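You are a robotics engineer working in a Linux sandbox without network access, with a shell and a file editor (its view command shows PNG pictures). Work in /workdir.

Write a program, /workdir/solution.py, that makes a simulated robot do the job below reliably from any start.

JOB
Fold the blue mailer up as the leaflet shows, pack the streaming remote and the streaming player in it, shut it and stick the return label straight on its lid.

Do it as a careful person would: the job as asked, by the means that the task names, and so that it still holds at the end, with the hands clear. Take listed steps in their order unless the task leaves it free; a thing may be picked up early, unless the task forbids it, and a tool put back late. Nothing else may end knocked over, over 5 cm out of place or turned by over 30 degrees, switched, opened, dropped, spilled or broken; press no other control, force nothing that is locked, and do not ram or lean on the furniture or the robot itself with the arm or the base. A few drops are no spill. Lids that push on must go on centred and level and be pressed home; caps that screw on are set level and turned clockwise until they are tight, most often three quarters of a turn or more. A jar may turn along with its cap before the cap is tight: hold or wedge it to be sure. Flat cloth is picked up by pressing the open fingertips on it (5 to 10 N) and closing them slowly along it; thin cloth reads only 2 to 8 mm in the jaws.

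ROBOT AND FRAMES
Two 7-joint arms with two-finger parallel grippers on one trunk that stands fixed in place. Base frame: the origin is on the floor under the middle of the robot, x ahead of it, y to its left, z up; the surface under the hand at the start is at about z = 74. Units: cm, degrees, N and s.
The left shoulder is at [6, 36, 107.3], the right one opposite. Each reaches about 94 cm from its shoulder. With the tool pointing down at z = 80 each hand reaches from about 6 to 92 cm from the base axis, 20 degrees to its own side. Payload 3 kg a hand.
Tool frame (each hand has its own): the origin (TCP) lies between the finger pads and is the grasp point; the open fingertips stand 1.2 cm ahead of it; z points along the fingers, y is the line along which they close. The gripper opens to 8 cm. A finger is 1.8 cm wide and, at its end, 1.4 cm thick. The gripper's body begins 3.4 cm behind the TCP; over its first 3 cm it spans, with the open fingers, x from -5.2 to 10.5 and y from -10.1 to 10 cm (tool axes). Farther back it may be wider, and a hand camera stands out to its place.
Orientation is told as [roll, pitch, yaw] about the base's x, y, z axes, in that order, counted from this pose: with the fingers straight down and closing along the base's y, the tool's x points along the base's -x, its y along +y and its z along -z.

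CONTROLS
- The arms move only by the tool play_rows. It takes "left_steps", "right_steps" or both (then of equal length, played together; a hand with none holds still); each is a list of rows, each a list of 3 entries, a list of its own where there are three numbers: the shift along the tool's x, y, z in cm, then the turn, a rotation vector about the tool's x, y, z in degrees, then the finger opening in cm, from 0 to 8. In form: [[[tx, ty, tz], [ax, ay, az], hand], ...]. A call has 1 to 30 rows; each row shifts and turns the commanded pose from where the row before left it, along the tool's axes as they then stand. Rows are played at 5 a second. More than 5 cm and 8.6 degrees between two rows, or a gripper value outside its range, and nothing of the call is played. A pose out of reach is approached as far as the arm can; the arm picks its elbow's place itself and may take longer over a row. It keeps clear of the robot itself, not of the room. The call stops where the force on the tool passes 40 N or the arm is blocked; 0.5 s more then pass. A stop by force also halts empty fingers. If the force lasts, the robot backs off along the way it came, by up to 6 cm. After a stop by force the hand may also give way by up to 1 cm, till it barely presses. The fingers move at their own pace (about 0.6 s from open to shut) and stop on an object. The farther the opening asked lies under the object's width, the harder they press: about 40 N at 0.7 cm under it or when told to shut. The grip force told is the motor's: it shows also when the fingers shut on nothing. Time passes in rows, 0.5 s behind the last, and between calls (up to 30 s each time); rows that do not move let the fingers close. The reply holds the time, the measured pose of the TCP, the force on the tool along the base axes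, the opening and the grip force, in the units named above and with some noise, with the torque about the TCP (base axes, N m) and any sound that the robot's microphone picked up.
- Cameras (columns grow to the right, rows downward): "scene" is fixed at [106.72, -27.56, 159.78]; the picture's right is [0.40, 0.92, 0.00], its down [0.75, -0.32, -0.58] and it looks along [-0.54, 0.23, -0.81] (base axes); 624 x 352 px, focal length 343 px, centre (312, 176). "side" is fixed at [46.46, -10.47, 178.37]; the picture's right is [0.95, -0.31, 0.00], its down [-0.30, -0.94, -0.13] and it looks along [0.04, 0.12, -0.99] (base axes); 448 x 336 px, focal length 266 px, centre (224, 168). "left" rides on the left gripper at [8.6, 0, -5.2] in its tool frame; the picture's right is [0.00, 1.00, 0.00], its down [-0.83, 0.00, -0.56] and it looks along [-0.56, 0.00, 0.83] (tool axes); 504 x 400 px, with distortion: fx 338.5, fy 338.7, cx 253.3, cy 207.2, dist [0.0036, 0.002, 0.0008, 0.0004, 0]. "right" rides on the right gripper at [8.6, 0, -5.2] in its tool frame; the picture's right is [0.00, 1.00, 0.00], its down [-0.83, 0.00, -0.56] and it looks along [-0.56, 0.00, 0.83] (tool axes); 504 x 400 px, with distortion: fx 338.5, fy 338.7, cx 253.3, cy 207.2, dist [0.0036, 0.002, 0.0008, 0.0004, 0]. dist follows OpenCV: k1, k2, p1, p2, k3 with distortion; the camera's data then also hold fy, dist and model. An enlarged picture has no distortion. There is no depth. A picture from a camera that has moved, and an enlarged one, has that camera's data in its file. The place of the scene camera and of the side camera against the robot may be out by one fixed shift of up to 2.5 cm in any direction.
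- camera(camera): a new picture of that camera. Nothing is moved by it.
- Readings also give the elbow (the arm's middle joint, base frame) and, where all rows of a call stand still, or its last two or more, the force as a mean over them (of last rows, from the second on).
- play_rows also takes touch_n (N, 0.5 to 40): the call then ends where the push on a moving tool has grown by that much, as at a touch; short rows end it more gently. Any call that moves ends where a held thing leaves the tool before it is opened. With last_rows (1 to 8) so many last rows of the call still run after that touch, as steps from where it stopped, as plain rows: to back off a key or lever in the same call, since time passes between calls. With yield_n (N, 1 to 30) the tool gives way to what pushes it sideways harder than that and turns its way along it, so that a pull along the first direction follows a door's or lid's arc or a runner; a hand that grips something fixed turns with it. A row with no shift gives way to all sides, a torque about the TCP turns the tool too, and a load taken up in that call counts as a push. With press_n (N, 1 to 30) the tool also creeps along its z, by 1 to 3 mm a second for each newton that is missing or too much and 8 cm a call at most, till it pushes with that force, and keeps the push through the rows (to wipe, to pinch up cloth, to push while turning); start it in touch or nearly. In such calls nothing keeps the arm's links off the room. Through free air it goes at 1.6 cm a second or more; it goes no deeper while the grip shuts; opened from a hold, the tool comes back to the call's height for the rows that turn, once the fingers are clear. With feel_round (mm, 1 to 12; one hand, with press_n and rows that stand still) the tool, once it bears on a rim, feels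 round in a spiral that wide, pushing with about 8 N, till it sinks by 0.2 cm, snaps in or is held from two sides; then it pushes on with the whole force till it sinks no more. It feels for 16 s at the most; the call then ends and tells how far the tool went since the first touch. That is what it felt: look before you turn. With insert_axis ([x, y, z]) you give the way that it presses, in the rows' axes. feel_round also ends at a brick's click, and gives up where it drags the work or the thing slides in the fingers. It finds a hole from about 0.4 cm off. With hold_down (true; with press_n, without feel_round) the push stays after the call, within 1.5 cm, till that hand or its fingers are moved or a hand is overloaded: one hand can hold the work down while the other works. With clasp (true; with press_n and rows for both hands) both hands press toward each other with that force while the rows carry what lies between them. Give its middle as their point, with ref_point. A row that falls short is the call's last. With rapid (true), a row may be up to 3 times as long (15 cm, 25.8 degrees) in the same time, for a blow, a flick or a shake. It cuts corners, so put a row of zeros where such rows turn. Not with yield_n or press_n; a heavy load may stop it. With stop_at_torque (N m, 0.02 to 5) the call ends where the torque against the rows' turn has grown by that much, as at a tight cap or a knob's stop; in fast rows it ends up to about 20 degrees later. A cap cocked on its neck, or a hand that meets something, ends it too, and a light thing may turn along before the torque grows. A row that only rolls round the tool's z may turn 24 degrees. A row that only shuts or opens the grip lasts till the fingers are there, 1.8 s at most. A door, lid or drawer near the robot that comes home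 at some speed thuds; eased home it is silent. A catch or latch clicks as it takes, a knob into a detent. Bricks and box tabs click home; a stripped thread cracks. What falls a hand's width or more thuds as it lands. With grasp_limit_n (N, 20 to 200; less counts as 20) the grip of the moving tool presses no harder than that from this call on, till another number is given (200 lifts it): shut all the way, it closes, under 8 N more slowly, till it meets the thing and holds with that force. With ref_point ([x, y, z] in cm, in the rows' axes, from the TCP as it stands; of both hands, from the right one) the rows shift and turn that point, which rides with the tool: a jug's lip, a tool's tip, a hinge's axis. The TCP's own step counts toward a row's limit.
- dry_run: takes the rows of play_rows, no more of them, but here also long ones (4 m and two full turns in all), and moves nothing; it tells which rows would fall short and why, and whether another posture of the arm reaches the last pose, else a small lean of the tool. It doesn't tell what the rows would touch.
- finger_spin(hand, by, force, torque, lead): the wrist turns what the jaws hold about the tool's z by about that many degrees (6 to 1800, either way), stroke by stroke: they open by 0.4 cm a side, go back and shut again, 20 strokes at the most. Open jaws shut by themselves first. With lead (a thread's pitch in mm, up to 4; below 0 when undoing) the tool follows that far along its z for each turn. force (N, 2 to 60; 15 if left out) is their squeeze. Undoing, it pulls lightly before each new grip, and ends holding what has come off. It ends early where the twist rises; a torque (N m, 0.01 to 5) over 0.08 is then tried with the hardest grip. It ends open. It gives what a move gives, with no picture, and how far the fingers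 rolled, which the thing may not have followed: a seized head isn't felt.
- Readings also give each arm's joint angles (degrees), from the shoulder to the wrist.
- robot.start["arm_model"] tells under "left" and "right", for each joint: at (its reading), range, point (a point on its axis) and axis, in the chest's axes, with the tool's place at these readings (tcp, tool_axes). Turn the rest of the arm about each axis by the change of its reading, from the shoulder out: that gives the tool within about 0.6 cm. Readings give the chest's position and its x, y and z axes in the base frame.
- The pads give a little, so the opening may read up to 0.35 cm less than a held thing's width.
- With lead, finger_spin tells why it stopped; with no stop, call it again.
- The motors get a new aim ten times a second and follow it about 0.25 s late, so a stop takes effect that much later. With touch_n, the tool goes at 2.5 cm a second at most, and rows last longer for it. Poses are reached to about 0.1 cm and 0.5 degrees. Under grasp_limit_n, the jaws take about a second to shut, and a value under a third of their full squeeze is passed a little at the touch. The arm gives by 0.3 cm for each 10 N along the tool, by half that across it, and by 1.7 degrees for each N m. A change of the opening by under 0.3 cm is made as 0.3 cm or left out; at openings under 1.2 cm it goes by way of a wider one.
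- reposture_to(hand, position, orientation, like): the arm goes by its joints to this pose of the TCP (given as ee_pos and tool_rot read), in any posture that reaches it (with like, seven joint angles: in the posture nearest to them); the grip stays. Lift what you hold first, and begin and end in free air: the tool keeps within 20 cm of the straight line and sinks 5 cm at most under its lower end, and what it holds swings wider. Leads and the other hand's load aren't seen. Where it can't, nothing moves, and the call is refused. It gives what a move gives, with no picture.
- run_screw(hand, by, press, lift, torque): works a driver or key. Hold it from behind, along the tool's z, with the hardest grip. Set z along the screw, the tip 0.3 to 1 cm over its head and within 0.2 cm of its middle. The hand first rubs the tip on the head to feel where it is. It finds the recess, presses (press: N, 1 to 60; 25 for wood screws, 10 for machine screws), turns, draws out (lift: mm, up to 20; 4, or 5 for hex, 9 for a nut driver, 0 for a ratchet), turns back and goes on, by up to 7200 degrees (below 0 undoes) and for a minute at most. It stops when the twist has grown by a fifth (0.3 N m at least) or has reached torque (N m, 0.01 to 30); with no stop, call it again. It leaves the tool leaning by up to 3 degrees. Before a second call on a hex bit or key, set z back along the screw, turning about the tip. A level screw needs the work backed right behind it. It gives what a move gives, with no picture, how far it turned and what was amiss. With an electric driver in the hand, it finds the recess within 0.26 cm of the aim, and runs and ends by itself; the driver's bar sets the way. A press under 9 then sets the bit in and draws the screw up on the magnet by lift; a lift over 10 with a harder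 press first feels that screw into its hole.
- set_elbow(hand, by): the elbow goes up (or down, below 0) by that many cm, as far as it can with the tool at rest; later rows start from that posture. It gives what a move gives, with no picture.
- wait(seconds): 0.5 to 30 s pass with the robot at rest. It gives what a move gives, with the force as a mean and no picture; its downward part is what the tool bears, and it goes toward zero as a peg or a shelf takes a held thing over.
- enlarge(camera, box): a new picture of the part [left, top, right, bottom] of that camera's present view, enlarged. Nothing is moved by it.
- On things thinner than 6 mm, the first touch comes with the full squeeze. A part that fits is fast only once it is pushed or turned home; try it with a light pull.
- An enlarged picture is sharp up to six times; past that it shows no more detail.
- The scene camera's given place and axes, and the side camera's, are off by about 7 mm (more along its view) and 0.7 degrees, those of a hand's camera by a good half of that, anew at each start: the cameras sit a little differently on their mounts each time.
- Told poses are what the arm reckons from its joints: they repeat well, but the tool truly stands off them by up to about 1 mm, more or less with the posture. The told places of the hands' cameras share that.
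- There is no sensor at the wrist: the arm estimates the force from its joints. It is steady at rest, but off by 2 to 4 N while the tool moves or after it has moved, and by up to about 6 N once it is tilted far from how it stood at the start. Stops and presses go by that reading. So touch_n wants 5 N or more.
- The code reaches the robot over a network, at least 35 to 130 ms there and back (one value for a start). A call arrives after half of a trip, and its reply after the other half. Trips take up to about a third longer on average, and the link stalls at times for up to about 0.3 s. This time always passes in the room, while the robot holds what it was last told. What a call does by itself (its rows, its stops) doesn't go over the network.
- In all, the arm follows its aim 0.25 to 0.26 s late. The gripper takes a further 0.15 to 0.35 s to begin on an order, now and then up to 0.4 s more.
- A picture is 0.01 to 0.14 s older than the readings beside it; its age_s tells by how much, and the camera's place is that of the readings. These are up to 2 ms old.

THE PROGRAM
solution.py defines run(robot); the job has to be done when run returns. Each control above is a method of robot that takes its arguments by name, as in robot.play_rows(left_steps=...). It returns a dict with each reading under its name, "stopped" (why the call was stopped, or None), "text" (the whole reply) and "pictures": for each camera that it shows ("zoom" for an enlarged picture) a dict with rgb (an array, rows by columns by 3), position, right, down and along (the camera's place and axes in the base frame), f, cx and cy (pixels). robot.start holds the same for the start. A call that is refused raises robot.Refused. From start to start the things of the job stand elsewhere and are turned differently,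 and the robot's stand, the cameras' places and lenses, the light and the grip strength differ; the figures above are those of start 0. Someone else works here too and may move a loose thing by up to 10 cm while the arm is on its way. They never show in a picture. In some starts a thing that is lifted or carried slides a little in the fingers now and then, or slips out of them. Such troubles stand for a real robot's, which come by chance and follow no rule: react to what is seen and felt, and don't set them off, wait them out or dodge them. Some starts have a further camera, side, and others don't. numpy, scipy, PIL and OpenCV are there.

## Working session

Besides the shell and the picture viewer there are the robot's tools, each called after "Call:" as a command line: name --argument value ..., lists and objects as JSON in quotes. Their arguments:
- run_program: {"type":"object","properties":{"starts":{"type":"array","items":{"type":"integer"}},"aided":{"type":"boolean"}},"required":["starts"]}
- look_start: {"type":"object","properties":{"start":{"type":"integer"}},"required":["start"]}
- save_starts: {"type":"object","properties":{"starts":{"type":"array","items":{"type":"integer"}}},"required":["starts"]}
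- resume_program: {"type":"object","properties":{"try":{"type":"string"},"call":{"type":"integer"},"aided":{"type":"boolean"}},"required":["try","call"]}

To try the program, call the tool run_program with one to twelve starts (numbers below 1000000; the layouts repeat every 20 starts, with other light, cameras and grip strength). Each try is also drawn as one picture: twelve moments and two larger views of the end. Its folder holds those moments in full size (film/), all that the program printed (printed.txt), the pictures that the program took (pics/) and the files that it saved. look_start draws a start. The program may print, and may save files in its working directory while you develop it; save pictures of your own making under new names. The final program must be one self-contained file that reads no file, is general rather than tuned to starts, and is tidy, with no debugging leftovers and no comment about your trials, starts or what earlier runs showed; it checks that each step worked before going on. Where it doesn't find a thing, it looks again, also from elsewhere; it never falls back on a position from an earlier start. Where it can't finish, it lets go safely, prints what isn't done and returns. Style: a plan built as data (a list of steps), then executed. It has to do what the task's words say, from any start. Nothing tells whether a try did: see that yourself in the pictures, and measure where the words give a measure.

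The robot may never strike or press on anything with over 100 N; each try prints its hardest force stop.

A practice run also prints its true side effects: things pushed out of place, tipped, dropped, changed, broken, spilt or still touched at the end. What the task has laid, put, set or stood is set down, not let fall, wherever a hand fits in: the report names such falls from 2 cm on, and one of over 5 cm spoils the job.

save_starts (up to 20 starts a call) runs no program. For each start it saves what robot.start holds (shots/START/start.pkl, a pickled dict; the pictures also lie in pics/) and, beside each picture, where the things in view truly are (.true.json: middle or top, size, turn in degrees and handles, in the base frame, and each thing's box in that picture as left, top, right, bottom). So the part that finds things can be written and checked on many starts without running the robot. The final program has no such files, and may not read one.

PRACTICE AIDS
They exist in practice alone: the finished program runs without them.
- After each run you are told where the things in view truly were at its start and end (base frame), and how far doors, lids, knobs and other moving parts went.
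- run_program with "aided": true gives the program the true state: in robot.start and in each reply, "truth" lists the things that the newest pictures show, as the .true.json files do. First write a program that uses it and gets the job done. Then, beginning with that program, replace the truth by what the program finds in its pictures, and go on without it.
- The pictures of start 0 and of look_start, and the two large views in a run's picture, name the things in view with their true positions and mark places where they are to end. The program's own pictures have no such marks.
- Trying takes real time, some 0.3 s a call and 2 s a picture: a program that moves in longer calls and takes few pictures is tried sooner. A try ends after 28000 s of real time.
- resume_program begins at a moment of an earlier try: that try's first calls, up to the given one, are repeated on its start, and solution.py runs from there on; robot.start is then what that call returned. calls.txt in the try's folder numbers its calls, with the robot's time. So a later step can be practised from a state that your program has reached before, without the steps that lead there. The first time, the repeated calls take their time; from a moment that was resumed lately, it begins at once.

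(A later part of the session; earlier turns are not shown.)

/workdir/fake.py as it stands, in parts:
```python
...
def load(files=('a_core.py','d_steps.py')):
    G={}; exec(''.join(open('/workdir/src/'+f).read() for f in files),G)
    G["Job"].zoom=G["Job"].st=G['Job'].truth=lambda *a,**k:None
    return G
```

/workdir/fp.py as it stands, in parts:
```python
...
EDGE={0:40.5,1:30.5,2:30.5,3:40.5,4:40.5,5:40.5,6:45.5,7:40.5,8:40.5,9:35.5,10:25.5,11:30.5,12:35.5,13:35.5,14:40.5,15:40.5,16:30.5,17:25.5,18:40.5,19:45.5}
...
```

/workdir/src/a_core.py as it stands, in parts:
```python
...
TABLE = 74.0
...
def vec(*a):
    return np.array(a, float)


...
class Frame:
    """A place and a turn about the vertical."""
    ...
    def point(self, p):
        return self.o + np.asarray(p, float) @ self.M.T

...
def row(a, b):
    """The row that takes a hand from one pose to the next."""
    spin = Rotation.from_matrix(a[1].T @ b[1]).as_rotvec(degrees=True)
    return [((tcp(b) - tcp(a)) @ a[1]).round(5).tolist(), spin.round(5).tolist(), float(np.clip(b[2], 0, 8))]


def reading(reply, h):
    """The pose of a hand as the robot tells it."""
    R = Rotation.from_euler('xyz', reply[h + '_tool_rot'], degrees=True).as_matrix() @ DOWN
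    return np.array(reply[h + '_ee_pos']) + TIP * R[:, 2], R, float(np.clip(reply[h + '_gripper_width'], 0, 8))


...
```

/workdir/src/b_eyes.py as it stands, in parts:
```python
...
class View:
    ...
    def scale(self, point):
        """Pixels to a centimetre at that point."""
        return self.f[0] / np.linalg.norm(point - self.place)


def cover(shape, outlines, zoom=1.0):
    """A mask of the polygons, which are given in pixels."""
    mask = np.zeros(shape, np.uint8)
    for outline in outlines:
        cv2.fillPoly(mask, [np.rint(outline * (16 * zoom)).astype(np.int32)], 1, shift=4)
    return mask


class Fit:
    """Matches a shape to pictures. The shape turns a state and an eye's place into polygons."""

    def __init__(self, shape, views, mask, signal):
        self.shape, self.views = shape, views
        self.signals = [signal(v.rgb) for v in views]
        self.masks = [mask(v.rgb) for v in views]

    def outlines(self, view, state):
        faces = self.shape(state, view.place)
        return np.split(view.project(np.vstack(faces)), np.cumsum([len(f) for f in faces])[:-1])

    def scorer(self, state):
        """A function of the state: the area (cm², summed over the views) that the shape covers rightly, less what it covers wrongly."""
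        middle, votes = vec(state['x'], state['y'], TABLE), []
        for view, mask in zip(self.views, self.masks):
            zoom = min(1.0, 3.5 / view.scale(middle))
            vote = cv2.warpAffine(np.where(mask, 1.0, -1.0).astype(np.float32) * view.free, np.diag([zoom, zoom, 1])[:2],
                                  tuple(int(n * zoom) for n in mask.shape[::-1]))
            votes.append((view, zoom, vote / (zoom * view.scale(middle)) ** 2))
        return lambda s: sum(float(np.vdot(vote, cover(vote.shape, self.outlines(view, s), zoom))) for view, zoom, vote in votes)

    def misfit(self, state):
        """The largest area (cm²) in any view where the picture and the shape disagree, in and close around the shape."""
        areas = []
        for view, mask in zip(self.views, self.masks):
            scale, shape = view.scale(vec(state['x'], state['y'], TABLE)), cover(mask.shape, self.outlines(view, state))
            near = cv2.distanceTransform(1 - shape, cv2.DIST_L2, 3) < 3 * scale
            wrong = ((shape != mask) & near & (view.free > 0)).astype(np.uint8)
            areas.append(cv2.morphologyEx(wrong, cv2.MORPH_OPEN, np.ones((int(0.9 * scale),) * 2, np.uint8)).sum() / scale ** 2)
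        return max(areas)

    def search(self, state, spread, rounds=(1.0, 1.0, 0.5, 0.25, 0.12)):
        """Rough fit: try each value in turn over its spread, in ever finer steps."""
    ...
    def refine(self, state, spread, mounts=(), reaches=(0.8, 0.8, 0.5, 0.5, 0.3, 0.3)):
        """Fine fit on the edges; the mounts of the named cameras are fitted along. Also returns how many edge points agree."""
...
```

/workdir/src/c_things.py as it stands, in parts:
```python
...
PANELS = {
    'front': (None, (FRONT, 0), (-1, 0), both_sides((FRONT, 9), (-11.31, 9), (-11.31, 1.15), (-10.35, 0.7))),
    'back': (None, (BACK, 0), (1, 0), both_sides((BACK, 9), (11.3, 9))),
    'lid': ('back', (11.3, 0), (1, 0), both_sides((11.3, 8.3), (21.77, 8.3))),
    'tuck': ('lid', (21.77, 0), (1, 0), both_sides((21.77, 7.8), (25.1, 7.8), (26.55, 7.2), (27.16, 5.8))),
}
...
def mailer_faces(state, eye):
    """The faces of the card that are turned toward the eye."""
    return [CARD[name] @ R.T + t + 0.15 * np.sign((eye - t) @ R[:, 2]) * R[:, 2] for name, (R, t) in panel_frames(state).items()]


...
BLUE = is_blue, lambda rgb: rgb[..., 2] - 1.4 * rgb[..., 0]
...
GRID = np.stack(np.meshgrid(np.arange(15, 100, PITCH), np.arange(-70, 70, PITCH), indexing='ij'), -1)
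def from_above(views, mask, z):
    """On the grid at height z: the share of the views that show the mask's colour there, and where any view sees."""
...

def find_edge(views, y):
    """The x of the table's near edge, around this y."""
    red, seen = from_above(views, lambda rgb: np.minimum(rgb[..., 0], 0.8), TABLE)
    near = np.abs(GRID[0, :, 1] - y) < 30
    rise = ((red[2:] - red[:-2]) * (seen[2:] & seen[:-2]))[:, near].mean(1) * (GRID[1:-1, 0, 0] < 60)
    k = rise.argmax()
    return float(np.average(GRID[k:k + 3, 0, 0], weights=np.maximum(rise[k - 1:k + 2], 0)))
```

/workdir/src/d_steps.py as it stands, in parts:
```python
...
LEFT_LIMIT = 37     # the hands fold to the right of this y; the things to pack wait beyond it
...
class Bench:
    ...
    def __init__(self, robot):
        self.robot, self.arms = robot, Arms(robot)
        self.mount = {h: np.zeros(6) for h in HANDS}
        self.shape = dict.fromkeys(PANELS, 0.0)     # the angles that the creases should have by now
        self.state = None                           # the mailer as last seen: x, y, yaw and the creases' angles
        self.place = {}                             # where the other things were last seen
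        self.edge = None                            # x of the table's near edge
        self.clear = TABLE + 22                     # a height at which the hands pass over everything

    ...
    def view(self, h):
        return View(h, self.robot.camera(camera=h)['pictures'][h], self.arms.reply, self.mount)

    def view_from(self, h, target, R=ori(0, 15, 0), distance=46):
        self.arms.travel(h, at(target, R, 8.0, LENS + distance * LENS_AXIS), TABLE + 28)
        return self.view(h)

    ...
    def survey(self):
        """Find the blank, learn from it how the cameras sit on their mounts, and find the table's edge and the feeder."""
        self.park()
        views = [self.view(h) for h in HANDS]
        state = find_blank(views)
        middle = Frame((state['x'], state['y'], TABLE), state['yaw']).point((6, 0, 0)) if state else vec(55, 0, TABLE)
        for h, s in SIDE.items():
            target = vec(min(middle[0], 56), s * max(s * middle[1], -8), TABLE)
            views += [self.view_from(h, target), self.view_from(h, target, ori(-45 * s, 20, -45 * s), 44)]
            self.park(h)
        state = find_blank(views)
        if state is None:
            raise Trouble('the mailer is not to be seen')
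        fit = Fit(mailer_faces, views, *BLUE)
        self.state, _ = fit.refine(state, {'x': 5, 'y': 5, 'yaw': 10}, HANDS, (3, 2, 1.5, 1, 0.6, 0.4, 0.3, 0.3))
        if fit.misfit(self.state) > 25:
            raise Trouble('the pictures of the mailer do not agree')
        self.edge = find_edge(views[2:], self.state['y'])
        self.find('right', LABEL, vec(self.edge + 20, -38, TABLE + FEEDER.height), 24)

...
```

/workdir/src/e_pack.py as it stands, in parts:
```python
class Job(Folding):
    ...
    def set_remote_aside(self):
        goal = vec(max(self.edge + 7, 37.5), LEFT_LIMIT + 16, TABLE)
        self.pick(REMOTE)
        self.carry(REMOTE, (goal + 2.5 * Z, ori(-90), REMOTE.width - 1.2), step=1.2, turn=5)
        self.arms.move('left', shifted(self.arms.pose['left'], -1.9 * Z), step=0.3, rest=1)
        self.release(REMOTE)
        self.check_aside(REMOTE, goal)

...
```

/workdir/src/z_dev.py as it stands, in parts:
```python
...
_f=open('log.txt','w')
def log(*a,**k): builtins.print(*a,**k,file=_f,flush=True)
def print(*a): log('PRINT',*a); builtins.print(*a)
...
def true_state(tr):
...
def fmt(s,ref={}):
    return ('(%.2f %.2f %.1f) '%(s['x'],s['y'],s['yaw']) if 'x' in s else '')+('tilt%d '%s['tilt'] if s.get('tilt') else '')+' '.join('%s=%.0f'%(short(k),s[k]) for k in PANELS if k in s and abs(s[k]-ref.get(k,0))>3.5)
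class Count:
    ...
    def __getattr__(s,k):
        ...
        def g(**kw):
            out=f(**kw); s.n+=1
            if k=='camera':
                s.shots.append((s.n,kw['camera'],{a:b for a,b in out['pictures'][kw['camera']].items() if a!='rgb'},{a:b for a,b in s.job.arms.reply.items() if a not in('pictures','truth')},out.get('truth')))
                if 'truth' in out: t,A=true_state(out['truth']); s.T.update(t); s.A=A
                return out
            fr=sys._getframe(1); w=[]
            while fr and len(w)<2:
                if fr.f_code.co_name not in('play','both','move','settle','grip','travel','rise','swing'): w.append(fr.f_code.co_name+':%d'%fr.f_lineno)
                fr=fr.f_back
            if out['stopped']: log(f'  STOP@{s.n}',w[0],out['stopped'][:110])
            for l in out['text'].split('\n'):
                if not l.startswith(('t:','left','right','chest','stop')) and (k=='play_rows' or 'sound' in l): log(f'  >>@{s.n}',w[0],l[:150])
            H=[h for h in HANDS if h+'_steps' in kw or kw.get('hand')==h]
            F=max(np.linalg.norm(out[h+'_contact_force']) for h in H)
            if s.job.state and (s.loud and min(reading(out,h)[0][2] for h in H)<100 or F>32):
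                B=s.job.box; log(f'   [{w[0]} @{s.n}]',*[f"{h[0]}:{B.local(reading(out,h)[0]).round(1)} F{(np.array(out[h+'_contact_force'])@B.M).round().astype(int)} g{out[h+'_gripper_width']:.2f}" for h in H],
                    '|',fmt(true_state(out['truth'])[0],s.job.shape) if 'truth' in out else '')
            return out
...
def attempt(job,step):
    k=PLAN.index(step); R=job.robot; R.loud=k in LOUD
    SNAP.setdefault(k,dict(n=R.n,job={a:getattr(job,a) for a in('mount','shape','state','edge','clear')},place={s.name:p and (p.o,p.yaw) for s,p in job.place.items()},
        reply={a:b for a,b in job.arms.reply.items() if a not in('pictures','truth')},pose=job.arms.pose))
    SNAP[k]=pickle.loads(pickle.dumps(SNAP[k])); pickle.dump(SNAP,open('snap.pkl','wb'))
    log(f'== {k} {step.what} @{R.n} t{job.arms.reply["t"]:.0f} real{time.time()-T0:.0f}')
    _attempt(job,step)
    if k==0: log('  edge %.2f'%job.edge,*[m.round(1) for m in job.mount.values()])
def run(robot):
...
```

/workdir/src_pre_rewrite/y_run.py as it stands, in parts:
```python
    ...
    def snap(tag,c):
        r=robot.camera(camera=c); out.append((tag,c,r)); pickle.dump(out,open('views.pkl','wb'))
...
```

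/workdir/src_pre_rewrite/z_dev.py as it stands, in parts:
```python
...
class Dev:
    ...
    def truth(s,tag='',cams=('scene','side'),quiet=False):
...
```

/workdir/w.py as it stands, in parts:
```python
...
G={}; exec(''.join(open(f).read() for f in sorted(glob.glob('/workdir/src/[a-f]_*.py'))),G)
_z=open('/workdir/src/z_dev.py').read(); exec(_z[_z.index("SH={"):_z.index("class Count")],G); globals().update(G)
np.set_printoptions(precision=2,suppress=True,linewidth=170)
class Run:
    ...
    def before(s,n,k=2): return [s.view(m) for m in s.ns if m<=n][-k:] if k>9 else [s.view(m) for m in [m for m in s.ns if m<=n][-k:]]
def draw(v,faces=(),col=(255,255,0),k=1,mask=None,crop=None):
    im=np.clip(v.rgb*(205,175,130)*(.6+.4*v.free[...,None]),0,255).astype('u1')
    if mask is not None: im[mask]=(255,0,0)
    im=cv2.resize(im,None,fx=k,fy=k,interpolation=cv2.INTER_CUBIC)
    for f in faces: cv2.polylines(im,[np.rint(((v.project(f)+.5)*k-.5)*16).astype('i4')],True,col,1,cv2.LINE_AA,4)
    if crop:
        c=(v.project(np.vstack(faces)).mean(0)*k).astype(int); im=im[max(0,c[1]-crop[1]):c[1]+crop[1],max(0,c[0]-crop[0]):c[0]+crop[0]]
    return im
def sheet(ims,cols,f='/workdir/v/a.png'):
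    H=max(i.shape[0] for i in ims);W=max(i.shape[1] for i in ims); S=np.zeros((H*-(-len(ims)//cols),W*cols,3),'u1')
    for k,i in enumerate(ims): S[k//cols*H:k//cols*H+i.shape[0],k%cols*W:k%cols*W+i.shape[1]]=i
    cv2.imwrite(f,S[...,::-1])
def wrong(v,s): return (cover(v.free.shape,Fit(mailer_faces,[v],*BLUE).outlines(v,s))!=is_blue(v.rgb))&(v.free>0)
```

```bash
cd /workdir; cat > t.py <<'E'
from w import *
ims=[]
for r,n in (('079_start12',149),('079_start3',133),('079_start17',20),('079_start3',24)):
    R=Run(r); vs=R.before(n)
    T={}
    for v in vs: T.update(true_state(v.truth)[0])
    s={**dict.fromkeys(PANELS,0.),**T}
    if 'start17' not in r and n>100: s.update({k:v for k,v in R.snap[5]['job']['state'].items() if k in('front',)})
    print(r,fmt(s))
    for v in vs: ims.append(draw(v,mailer_faces(s,v.place),mask=wrong(v,s)&(cv2.distanceTransform(1-cover(v.free.shape,Fit(mailer_faces,[v],*BLUE).outlines(v,s)),cv2.DIST_L2,3)<25)))
sheet(ims,4)
E
python3 t.py
```

```text
079_start12 (39.30 -3.60 -10.0) F=59 lid=5
079_start3 (42.30 4.20 -9.0) F=58 lid=10
079_start17 (43.68 -13.59 54.5) 
079_start3 (55.60 0.80 6.0) 
```

View /workdir/v/a.png

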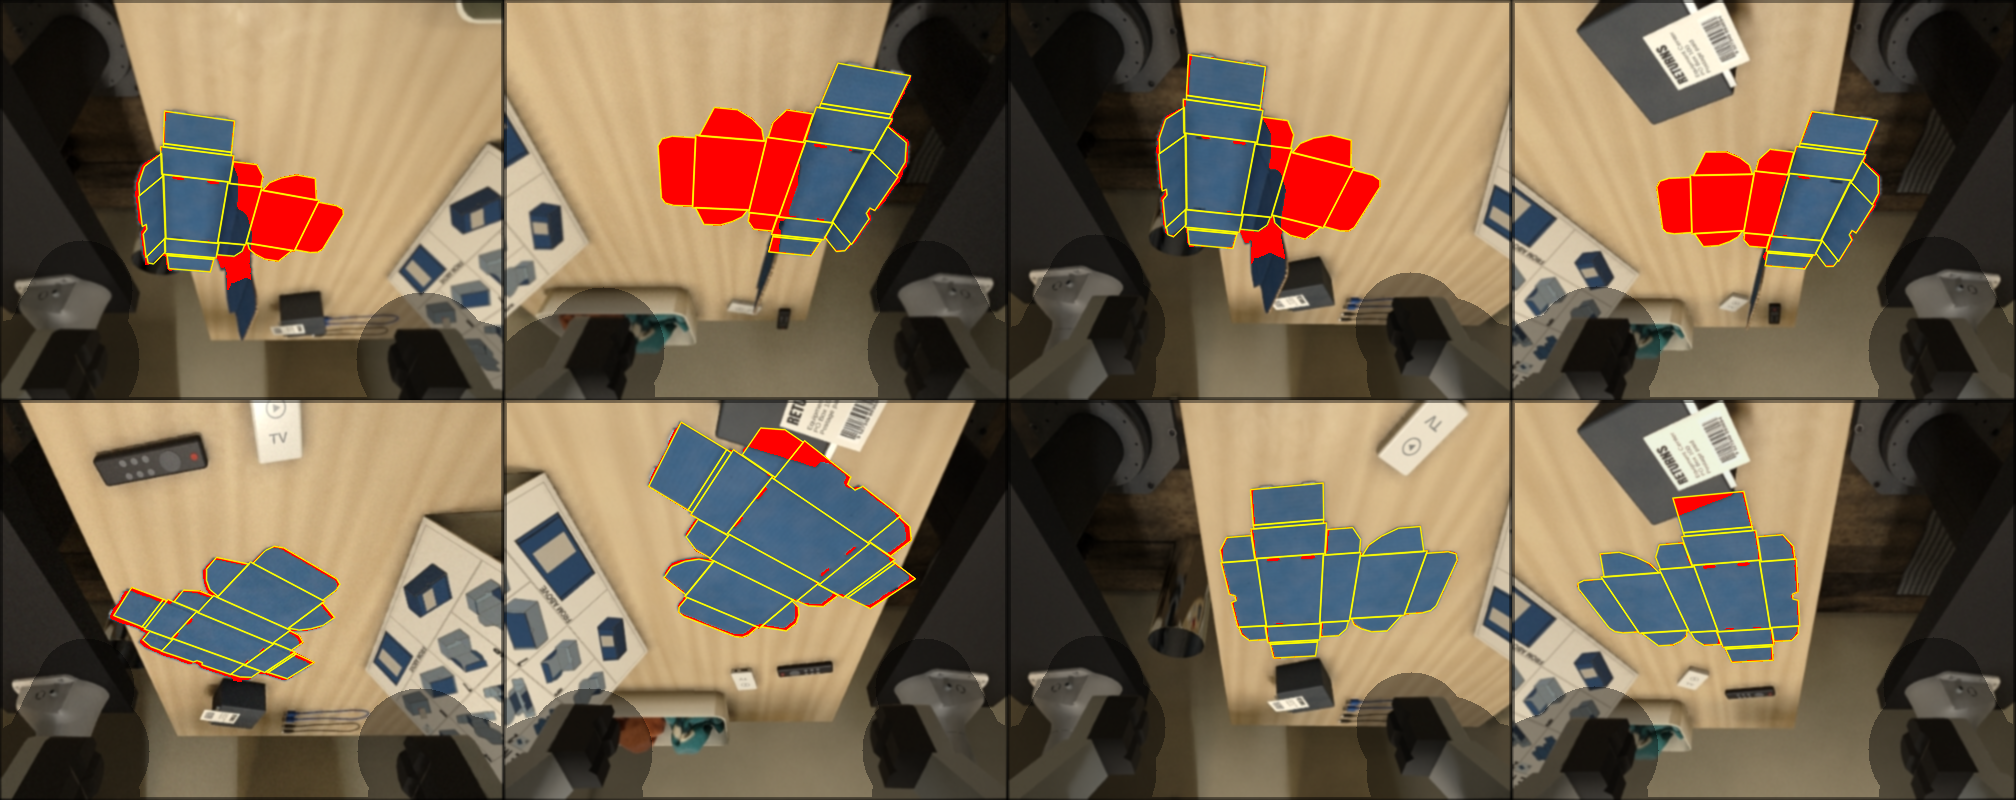

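```bash
cd /workdir; cat > t.py <<'E'
from w import *
ims=[]
for r,n in (('079_start12',149),('079_start3',133)):
    R=Run(r); vs=R.before(n); J=R.snap[5]['job']
    st={**J['state'],'front ear':0}; 
    changed={'back':73,'lid':8}
    fit=Fit(mailer_faces,vs,*BLUE); guess={**J['state'],**J['shape'],**changed}
    spread = {'x': 1.5, 'y': 1.5, 'yaw': 4.5, **{name: 40 if name in changed else 5 for name in PANELS}}
    s,_=fit.refine(fit.search(guess,spread),spread); print(fmt(s),fit.misfit(s))
    for v in vs:
        print([ (t['name'][12:],t['now']) for t in v.truth['things'] if 'now' in t and abs(t['now'])>3] if isinstance(v.truth,dict) else [ (t['name'][12:],t['now']) for t in v.truth if 'now' in t and abs(t['now'])>3])
        ims.append(draw(v,mailer_faces(s,v.place),k=3,crop=(400,420)))
sheet(ims,2)
E
python3 t.py
```

```text
(39.26 -3.60 -10.1) F=53 B=71 lid=6 38.37504175114376
[('lid', 4.9)]
[('lid', 4.9)]
(42.34 4.25 -9.6) F=53 B=69 lid=11 27.139823800690174
[('lid', 10.3)]
[('lid', 10.3)]
```

View /workdir/v/a.png

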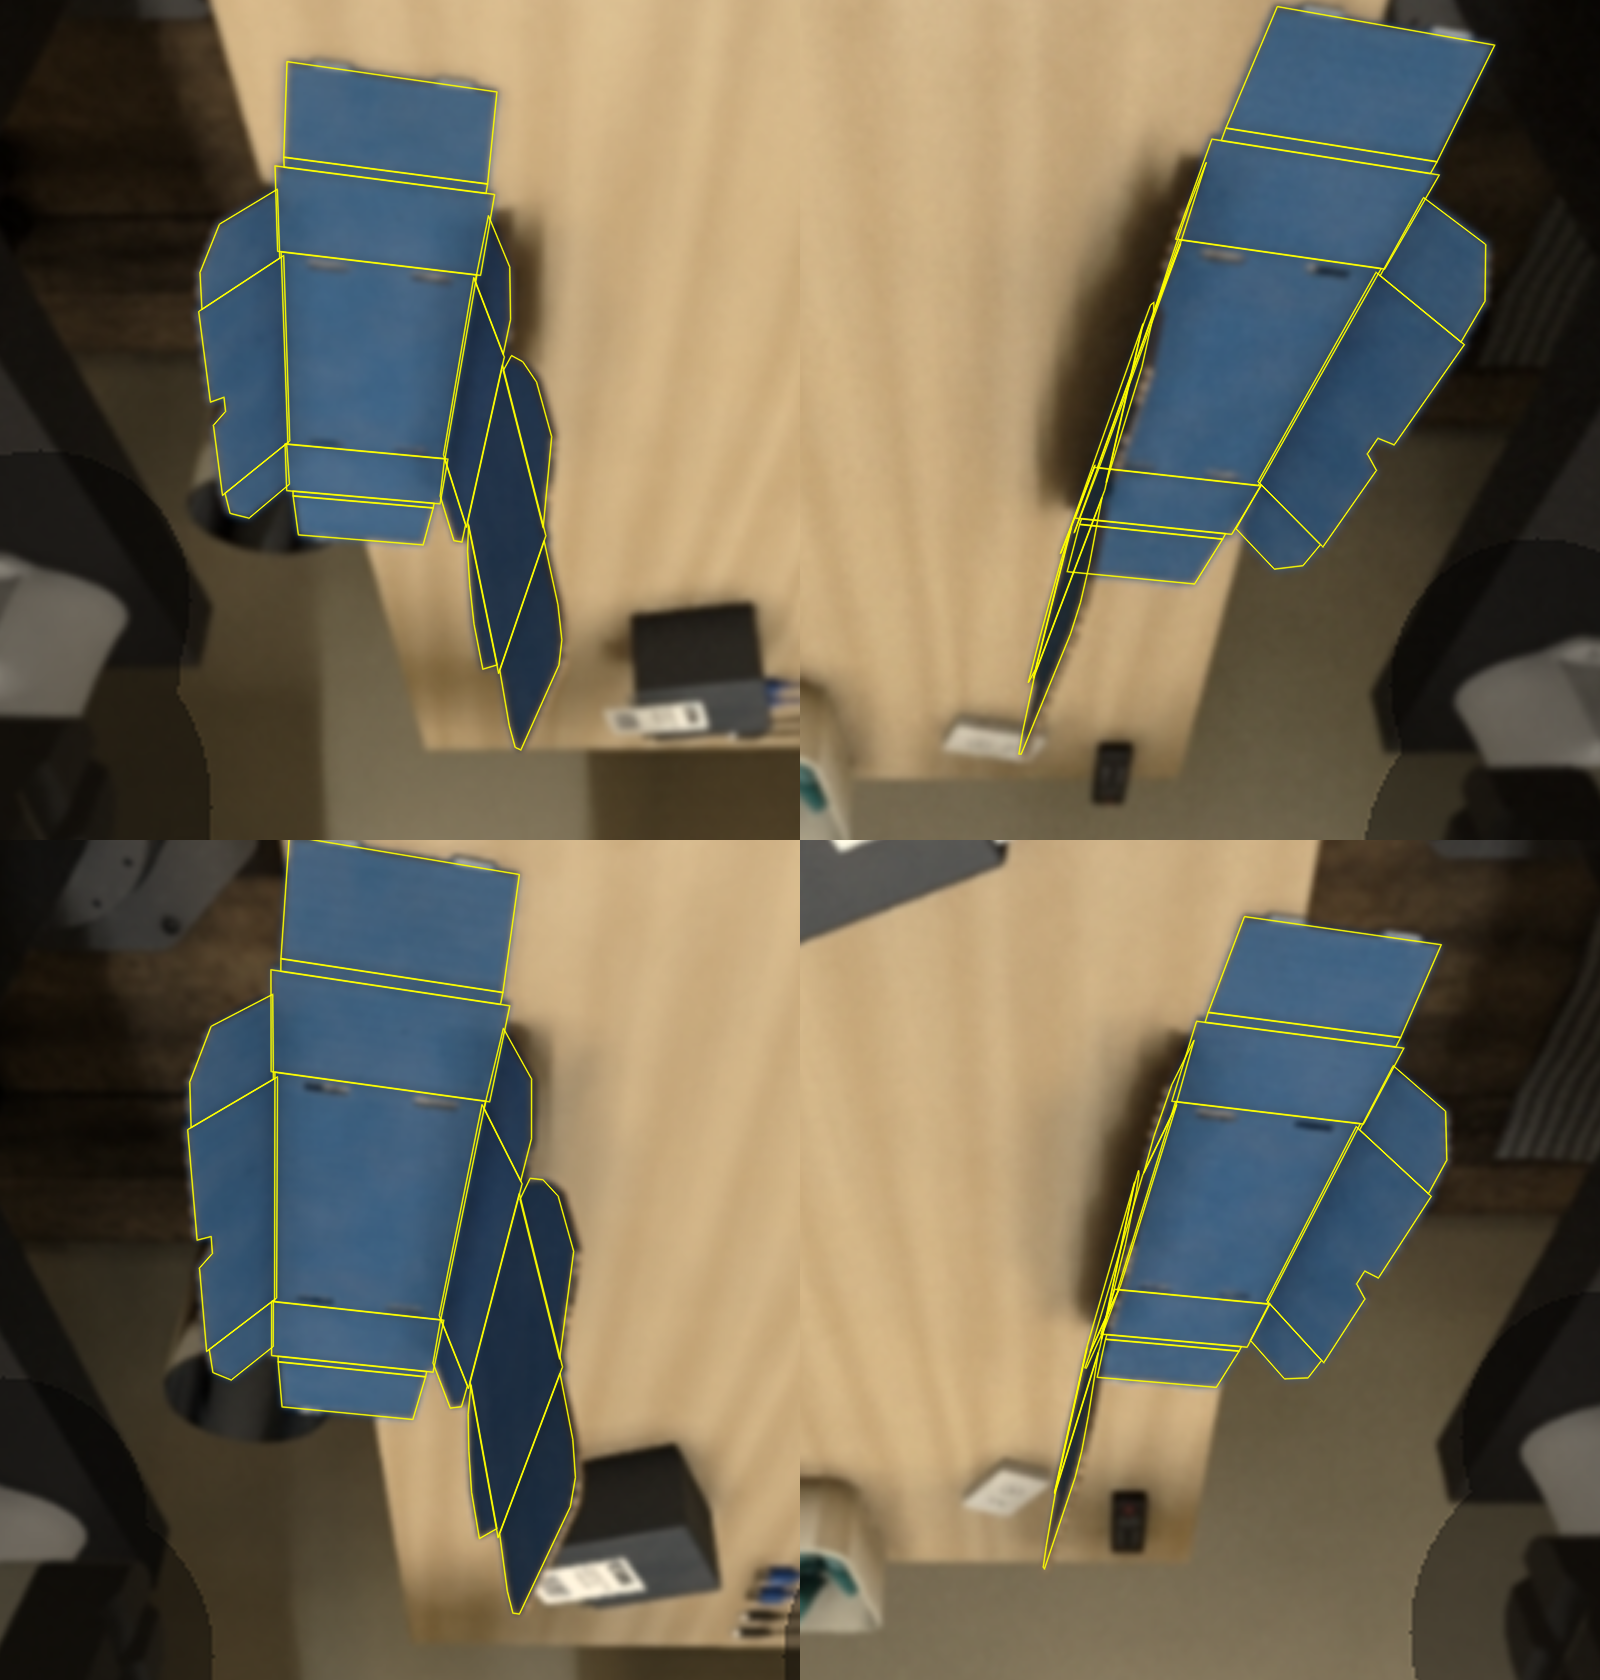

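```bash
cd /workdir; cat > t.py <<'E'
import json,glob
for k in range(20):
    A={}
    for f in glob.glob(f'shots/{k}/**/*.true.json',recursive=True):
        j=json.load(open(f)); 
        for t in (j['things'] if isinstance(j,dict) else j): A[t['name']]=t
    c=lambda n:A[n]['centre'][:2] if n in A else None
    print(k,'shirt',c('teal t-shirt'),'door',c('bottom letter boxes door'),'mail',c('blue mailer'),A['blue mailer']['yaw']+90,'rem',c('streaming remote'),'pl',c('streaming player'),'lab',c('return label'))
print(sorted(A))
E
python3 t.py; cat fp.py | head -80
```

```text
0 shirt None door None mail [52.8, 6.0] 20.0 rem [54.1, 37.2] pl [64.4, 33.2] lab [64.3, -33.9]
1 shirt [72.9, 53.3] door None mail [44.9, 0.5] -16.0 rem [42.2, 32.7] pl [54.8, 36.5] lab [51.5, -31.8]
2 shirt None door None mail [47.0, -14.4] -24.0 rem [47.8, 19.7] pl [64.2, 20.4] lab [50.6, -45.5]
3 shirt None door None mail [55.6, 0.8] 6.0 rem [54.1, 37.5] pl [68.0, 29.6] lab [56.8, -30.2]
4 shirt None door None mail [58.1, -12.6] -16.0 rem [57.1, 28.4] pl [66.8, 21.1] lab [61.4, -36.8]
5 shirt None door None mail [57.1, 1.3] -17.0 rem [55.5, 28.3] pl [68.0, 27.9] lab [60.6, -35.7]
6 shirt None door None mail [59.4, -23.2] -12.0 rem [57.5, 18.6] pl [75.7, 21.1] lab [65.6, -50.1]
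7 shirt None door None mail [53.7, -3.8] -13.0 rem [53.0, 31.3] pl [68.0, 20.6] lab [64.5, -38.7]
8 shirt None door None mail [57.3, -11.6] 39.0 rem [54.0, 29.2] pl [64.3, 16.0] lab [63.4, -43.9]
9 shirt None door None mail [47.2, -4.2] 16.0 rem [53.3, 32.3] pl [66.3, 29.8] lab [52.6, -38.7]
10 shirt None door None mail [43.6, -6.7] -33.0 rem [37.6, 30.4] pl [52.0, 26.8] lab [46.1, -36.0]
11 shirt None door None mail [44.7, -10.8] -16.0 rem [44.3, 20.9] pl [60.2, 17.0] lab [51.8, -43.6]
12 shirt None door None mail [55.3, -5.3] 3.0 rem [47.3, 25.4] pl [65.1, 24.0] lab [59.4, -44.0]
13 shirt None door None mail [54.5, 0.2] 10.0 rem [47.2, 38.6] pl [62.5, 30.9] lab [51.1, -34.2]
14 shirt None door None mail [56.1, -2.4] 39.0 rem [53.5, 34.5] pl [69.4, 33.7] lab [61.5, -31.0]
15 shirt None door None mail [55.8, -1.7] 41.0 rem [53.1, 38.0] pl [66.1, 33.1] lab [57.3, -29.0]
16 shirt None door None mail [46.4, -9.3] 8.0 rem [42.2, 25.8] pl [54.9, 20.8] lab [44.9, -43.5]
17 shirt None door None mail [43.7, -13.6] 54.0 rem [38.3, 25.6] pl [52.9, 30.4] lab [42.5, -34.2]
18 shirt None door None mail [54.7, -3.6] -8.0 rem [57.0, 30.5] pl [71.0, 26.7] lab [62.1, -34.3]
19 shirt None door None mail [58.6, -4.1] -9.0 rem [58.0, 28.8] pl [75.9, 22.7] lab [65.1, -36.7]
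['blue mailer', 'blue mailer front wall', 'blue mailer inside', 'blue mailer left front ear', 'blue mailer left inner wall', 'blue mailer left outer wall', 'blue mailer left wall top', 'blue mailer right back ear', 'blue mailer right front ear', 'blue mailer right inner wall', 'blue mailer right outer wall', 'blue mailer right wall top', 'label feeder', 'return label', 'streaming player', 'streaming remote']
"offline: run the plan through the arm model for each layout; footprints, gaps, reach"
from fake import *
from truth import truth
import sys,io,contextlib
from multiprocessing import Pool
G={}; exec(''.join(open('/workdir/src/'+f).read() for f in ('a_core.py','b_eyes.py','c_things.py','d_steps.py','e_pack.py','f_plan.py')),G); globals().update(G)
EDGE={0:40.5,1:30.5,2:30.5,3:40.5,4:40.5,5:40.5,6:45.5,7:40.5,8:40.5,9:35.5,10:25.5,11:30.5,12:35.5,13:35.5,14:40.5,15:40.5,16:30.5,17:25.5,18:40.5,19:45.5}
def box(x,y,z,n=3): return np.stack(np.meshgrid(np.linspace(*x,n),np.linspace(*y,5),np.linspace(*z,n)),-1).reshape(-1,3)
BODY=np.vstack([box((-1.9,1.9),(-10,10),(-4.6,-6)),box((-3.1,3.1),(-10.4,10.4),(-6,-11.5)),box((-5.2,0),(-2.5,2.5),(-5.4,-10)),box((8,11),(-2.2,2.2),(-6.3,-10))])
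class F2(Fake):
    def play_rows(s,**kw):
        H=[h for h in s.q if h+'_steps' in kw]
        for k in range(len(kw[H[0]+'_steps'])):
            r=Fake.play_rows(s,**{h+'_steps':kw[h+'_steps'][k:k+1] for h in H})
            for h in H:
                g=s.g[h]/2; P=np.vstack([BODY,box((-.9,.9),(g,g+1.4),(0,-4.6),2),box((-.9,.9),(-g,-g-1.4),(0,-4.6),2)])@s.R[h].T+s.p[h]+1.2*s.R[h][:,2]
                C=kin.caps(h,s.q[h])[6:13]; 
                for d in ((0,0,-1),(0,.7,-.7),(0,-.7,-.7),(.7,0,-.7)): P=np.vstack([P,(C+kin.RAD[6:13,None,None]*np.array(d)).reshape(-1,3)])
                s.pts.setdefault(s.tag,[]).append(np.c_[P,s.J.box.local(P)][P[:,2]<74+11])
        return r
    def reposture_to(s,hand,position,orientation,like):
        h=hand; m=-SIDE[h]; s.p[h]=np.array(position); s.R[h]=Rot.from_euler('xyz',orientation,degrees=True).as_matrix()@D; l=like
        s.q[h],_=kin.ik(h,s.p[h]+1.2*s.R[h][:,2],s.R[h],np.radians([m*l[0],l[1],m*l[2],-l[3],m*l[4],180-l[5],45+m*l[6]]),200); return s.reply()
class J2(Job):
    def look(s,changed=()): s.state={**s.state,**s.shape,**dict(changed)}
    def view(s,h): pass
    def check_lid_edge(s): pass
    def carry(s,slab,path,**o): s.arms.move('left',path,**o)
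    def pinch(s,*a):
        try: Job.pinch(s,*a)
        except Trouble: pass
    def latch(s,k):
        try: Job.latch(s,k)
        except Trouble: pass
    def bring(s,r):
        t=s.robot.tag; s.robot.tag='bring '+('flat' if s.state['front']<35 else 'up'); Job.bring(s,r); s.robot.tag=t
def one(i):
    T=truth(i); m=T['blue mailer']; f=F2(); f.pts={}; J=f.J=J2(f); J.edge=EDGE[i]
    st={**J.shape,'x':m['centre'][0],'y':m['centre'][1],'yaw':m['yaw']+90}; J.state=st
    P={k:Frame((*T[n]['centre'][:2],z),wrap(T[n]['yaw']+90,0,180)) for k,n,z in ((REMOTE,'streaming remote',74),(PLAYER,'streaming player',74),(LABEL,'return label',81.5))}
    G['find_slab']=lambda v,slab,near,w: P[slab] if w>20 or slab is LABEL and near[2]>81 else Frame(near,(J.place.get(slab) or P[slab]).yaw*(w>10))
    G['find_blank']=lambda v:st; G['find_edge']=lambda v,y:EDGE[i]; G['Fit']=type('F',(),dict(__init__=lambda *a:None,refine=lambda *a:(st,0),misfit=lambda *a:0))
    pos=[]
    for k,step in enumerate(PLAN):
        f.tag='%02d %s'%(k,step.act.__name__+str(step.args[0] if step.args and step.act.__name__!='pack' else ''))[:16]; attempt(J,step); pos.append(J.box.o[1].round(1))
    o=io.StringIO(); fd=P[LABEL].sub((2.9,0,0),0); foot={}
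    with contextlib.redirect_stdout(o):
        print('layout',i,'edge',J.edge,'y',*pos[3:]); f.report(len(sys.argv)!=2)
        for t,a in f.pts.items():
            a=np.vstack(a)
            if not len(a): continue
            lo=a[a[:,2]<74+8.2]; q=np.abs(fd.local(lo[:,:3]))[:,:2]-(7.7,6); d=q.max(1).min() if len(lo) else 99
            b=a[a[:,2]<74+10]; db=np.maximum(J.edge+30.5-b[:,0],38-b[:,1]).min() if len(b) else 99
            dl=(J.edge+43+(a[:,2]-74)*.8-a[:,0]).min()
            if (d<1 and 'label' not in t) or db<1 or dl<1: print('   ',t,'feeder %.1f basket %.1f leaflet %.1f'%(d,db,dl))
            if len(sys.argv)==2 and len(lo): print('   fp',t,'right(z<8.2) %.1f at u %.0f  left(z<10) %.1f at u %.0f  left(z<2) %.1f'%(-lo[:,4].min(),lo[lo[:,4].argmin(),3],b[:,4].max(),b[b[:,4].argmax(),3],np.r_[a[a[:,2]<76][:,4],0].max()))
    return o.getvalue()
if __name__=='__main__': print(*Pool(2).map(one,[int(a) for a in sys.argv[1:]] or range(20)),sep='')
```

```bash
cd /workdir; cat > t.py <<'E'
import pickle,numpy as np,cv2
from fp import EDGE
ims=[]
for k in range(20):
    S=pickle.load(open(f'shots/{k}/start.pkl','rb')); row=[]
    xs=EDGE[k]+np.arange(45,-5,-.33); ys=np.arange(80,20,-.33); P=np.stack([*np.meshgrid(xs,ys,indexing='ij'),np.full((len(xs),len(ys)),74.)],-1)
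    for c in ('scene','side'):
        p=S['pictures'].get(c)
        if p is None: im=np.zeros((len(xs),len(ys),3),'u1')
        else:
            q=(P-p['position'])@np.array([p['right'],p['down'],p['along']]).T
            im=cv2.remap(p['rgb'],(p['cx']+p['f']*q[...,0]/q[...,2]).astype('f4'),(p['cy']+p['f']*q[...,1]/q[...,2]).astype('f4'),1)
        for y in (45,55,65): im[:,int((80-y)/.33)]=(255,0,0)
        cv2.putText(im,str(k),(2,14),0,.5,(255,255,0)); row.append(im)
    ims.append(np.hstack(row))
from w import sheet; sheet(ims,5)
E
python3 t.py
```

```text
(no output)
```

View /workdir/v/a.png

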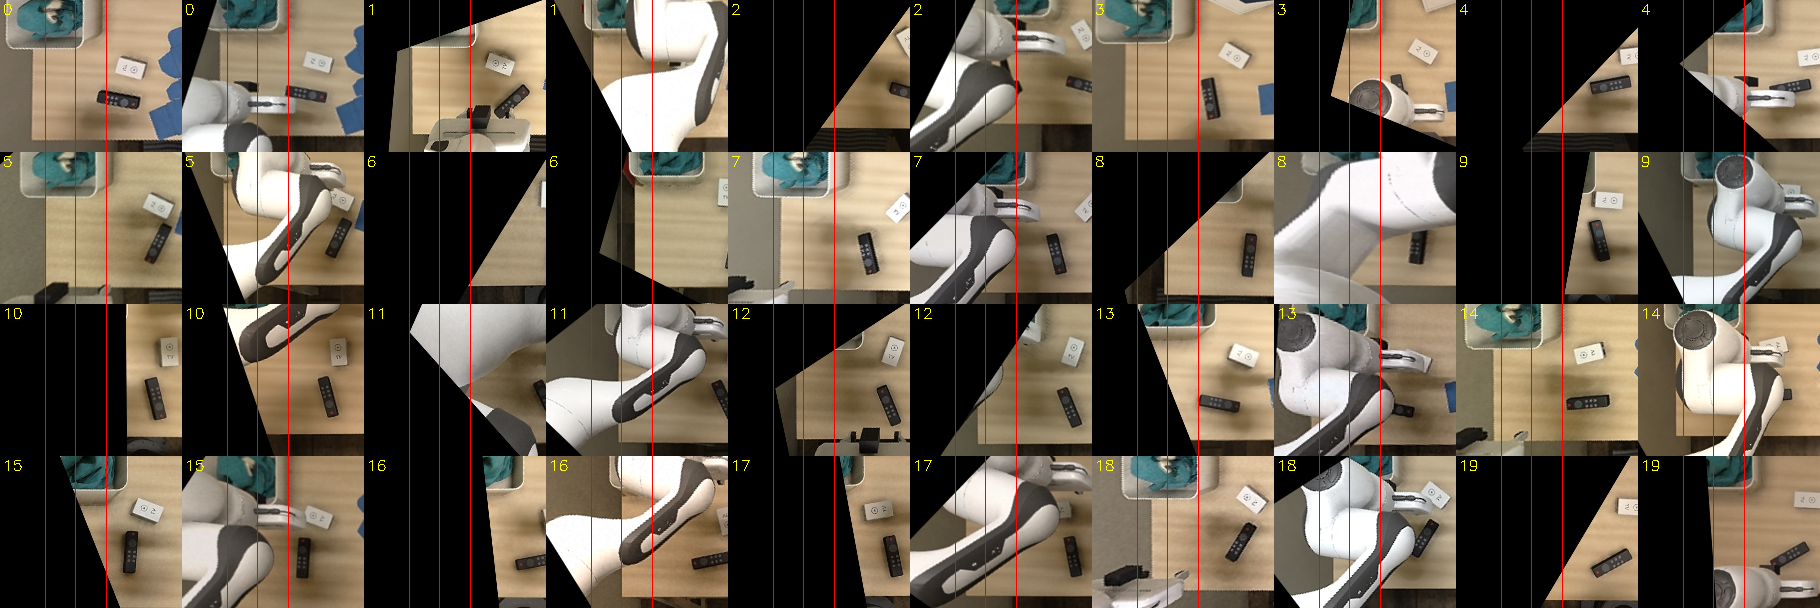

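```bash
cd /workdir; python3 - <<'E'
import re
def sub(f,a,b,n=1):
    s=open(f).read(); assert s.count(a)>=1,(f,a); open(f,'w').write(s.replace(a,b) if n==0 else s.replace(a,b,n))
f='src/b_eyes.py'
sub(f,'''        self.masks = [mask(v.rgb) for v in views]
''','''        self.masks = [mask(v.rgb) for v in views]
        self.bare = [is_warm(v.rgb) & ~m for v, m in zip(views, self.masks)]
''')
sub(f,'''        for view, mask in zip(self.views, self.masks):
            zoom = min(1.0, 3.5 / view.scale(middle))
            vote = cv2.warpAffine(np.where(mask, 1.0, -1.0).astype(np.float32) * view.free, np.diag([zoom, zoom, 1])[:2],''',
'''        for view, mask, bare in zip(self.views, self.masks, self.bare):
            zoom = min(1.0, 3.5 / view.scale(middle))
            vote = cv2.warpAffine(np.select([mask, bare], [1, -1], -0.3).astype(np.float32) * view.free, np.diag([zoom, zoom, 1])[:2],''')
sub(f,'''        for view, mask in zip(self.views, self.masks):
            scale, shape''','''        for view, mask, bare in zip(self.views, self.masks, self.bare):
            scale, shape''')
sub(f,'''wrong = ((shape != mask) & near & (view.free > 0))''','''wrong = (np.where(shape, bare, mask) & near & (view.free > 0))''')
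sub(f,'''class Fit:''','''def is_warm(rgb):
    """The colours of table and floor, which can only lie behind a thing."""
    return rgb[..., 2] < 1.35 * rgb[..., 0]


class Fit:''')
f='src/c_things.py'
s=open(f).read(); s=s[:s.index('def find_edge')]+'''def find_edge(views, middle, inward):
    """Where the table's top ends, within 15 cm of `middle`; `inward` is the way from the floor onto the top, along x or y."""
    red, seen = from_above(views, lambda rgb: np.minimum(rgb[..., 0], 0.8), TABLE)
    axis = int(inward[1] != 0)
    lines = [GRID[:, 0, 0], GRID[0, :, 1]]
    near = np.ix_(np.abs(lines[0] - middle[0]) < (15, 11)[axis], np.abs(lines[1] - middle[1]) < (30, 15)[axis])
    red, seen, line = np.moveaxis(red[near], axis, 0), np.moveaxis(seen[near], axis, 0), lines[axis][near[axis].ravel()]
    rise = (inward[axis] * (red[2:] - red[:-2]) * (seen[2:] & seen[:-2])).mean(1)
    k = rise[1:-1].argmax() + 1
    return float(np.average(line[k:k + 3], weights=np.maximum(rise[k - 1:k + 2], 1e-6)))
'''
open(f,'w').write(s)
f='src/d_steps.py'
sub(f,'''        self.edge = find_edge(views[2:], self.state['y'])
''','''        self.edge = find_edge(views[2:], middle - 24 * X, X)
        corner = vec(self.edge + 14, 59, TABLE)
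        self.end = find_edge([self.view_from('left', corner - 10 * Y)], corner, -Y)
''')
sub(f,'''        self.edge = None                            # x of the table's near edge
''','''        self.edge = self.end = None                 # x of the table's near edge, y of its left end
''')
sub('src/e_pack.py','LEFT_LIMIT + 16, TABLE)','min(LEFT_LIMIT + 16, self.end - 7.5), TABLE)')
sub('src/z_dev.py',"'edge','clear')}","'edge','end','clear')}")
sub('src/z_dev.py',"'  edge %.2f'%job.edge","'  edge %.2f end %.1f'%(job.edge,job.end)")
sub('fp.py',"G['find_edge']=lambda v,y:EDGE[i]","G['find_edge']=lambda v,m,d:EDGE[i] if d[0] else 62.5")
E
cat > t.py <<'E'
from w import *
from fp import EDGE
for k in range(20):
    from truth import truth
    m=truth(k)['blue mailer']; print(k, round(Frame((*m['centre'][:2],0),m['yaw']+90).point((6,0,0))[0]-EDGE[k],1),end=' | ')
print()
for r,n in (('079_start12',149),('079_start3',133),('079_start3',24),('079_start17',20),('079_start12',129)):
    R=Run(r); vs=R.before(n); J=R.snap[max(R.snap) if n>100 else 1 if 1 in R.snap else 0]['job']
    changed={'back':73,'lid':8} if n>130 else {}
    st=J['state'] or {**J['shape'],'x':43.64,'y':-13.62,'yaw':54.5}
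    fit=Fit(mailer_faces,vs,*BLUE); guess={**st,**J['shape'],**changed}
    spread = {'x': 1.5, 'y': 1.5, 'yaw': 4.5, **{name: 40 if name in changed else 5 for name in PANELS}}
    s,_=fit.refine(fit.search(guess,spread),spread); print(fmt(s),fit.misfit(s),[round(fit.misfit({**s,k:s[k]+d})) for k,d in (('x',1.5),('y',1.5),('yaw',5),('back',-15),(('outer',1),40),(('outer',-1),40))])
for r in ('079_start12','079_start3','079_start6','079_start17'):
    R=Run(r); vs=[R.view(n) for n in R.ns[2:6]]; T=true_state(vs[0].truth)[0]; middle=Frame((T['x'],T['y'],74),T['yaw']).point((6,0,0)); e=find_edge(vs,middle-24*X,X)
    v=[R.view(n) for n in R.ns if n in(26,27)]
    print(r,e,v and find_edge(v,vec(e+14,59),-Y),find_edge([R.view(R.ns[1])],vec(e+14,59),-Y))
E
python3 t.py
```

```text
0 17.9 | 1 20.2 | 2 22.0 | 3 21.1 | 4 23.4 | 5 22.3 | 6 19.8 | 7 19.0 | 8 21.5 | 9 17.5 | 10 23.1 | 11 20.0 | 12 25.8 | 13 24.9 | 14 20.3 | 15 19.8 | 16 21.8 | 17 21.7 | 18 20.1 | 19 19.0 | 
(39.27 -3.61 -10.1) F=53 B=72 lid=5 0.9372577492978889 [153, 40, 70, 153, 49, 49]
(42.34 4.25 -9.6) F=53 B=69 lid=11 1.3366474223397697 [144, 39, 66, 140, 49, 50]
(55.74 0.83 6.0)  0.0 [100, 63, 77, 94, 46, 48]
(43.63 -14.05 54.5) F=7 LFE=-7 RO=5 RI=-4 4.824884084168909 [97, 73, 72, 126, 55, 67]
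(39.44 -3.67 -9.7) F=59 LO=4 LFE=15 RO=5 17.007525251308913 [149, 69, 106, 103, 62, 73]
079_start12 35.4826724950711 56.035121621009885 56.24547908555461
079_start3 40.55586299206267 65.92365580789583 66.25066825757668
079_start6 45.52749640977628 50.93090010804135 50.75611136589586
079_start17 25.49275553639092 [] 59.25594752143102
```

```bash
cd /workdir; python3 - <<'E'
def sub(f,a,b):
    s=open(f).read(); assert s.count(a)==1,(f,a); open(f,'w').write(s.replace(a,b))
f='src/z_dev.py'
sub(f,"def log(*a,**k): builtins.print(*a,**k,file=_f,flush=True)","_g=open('loud.txt','w')\ndef loud(*a): builtins.print(*a,file=_g,flush=True)\ndef log(*a): builtins.print(*a,file=_f,flush=True); loud(*a)")
sub(f,"if s.job.state and (s.loud and min(reading(out,h)[0][2] for h in H)<100 or F>32):\n                B=s.job.box; log(","if s.job.state and min(reading(out,h)[0][2] for h in H)<104:\n                B=s.job.box; (log if F>36 else loud)(")
E
cat > lo <<'E'
#!/bin/bash
# lo RUN_start STEP [width]
awk -v k="$2" '/^== /{on=($2==k)} on' /workdir/runs/$1*/loud.txt | cut -c1-${3:-220}
E
cat > lg <<'E'
#!/bin/bash
# lg [firststep] [width]
n=$(ls -d /workdir/runs/* | tail -1 | xargs basename | cut -d_ -f1)
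for d in /workdir/runs/${n}_*; do echo $d; awk -v k="${1:-0}" '/^== /{on=($2>=k)} on||/^PRINT|STOP|^END/' $d/log.txt | grep -v 'Not done' | cut -c1-${2:-200}; done
E
chmod +x lo lg; ./mk
```

```text
(no output)
```

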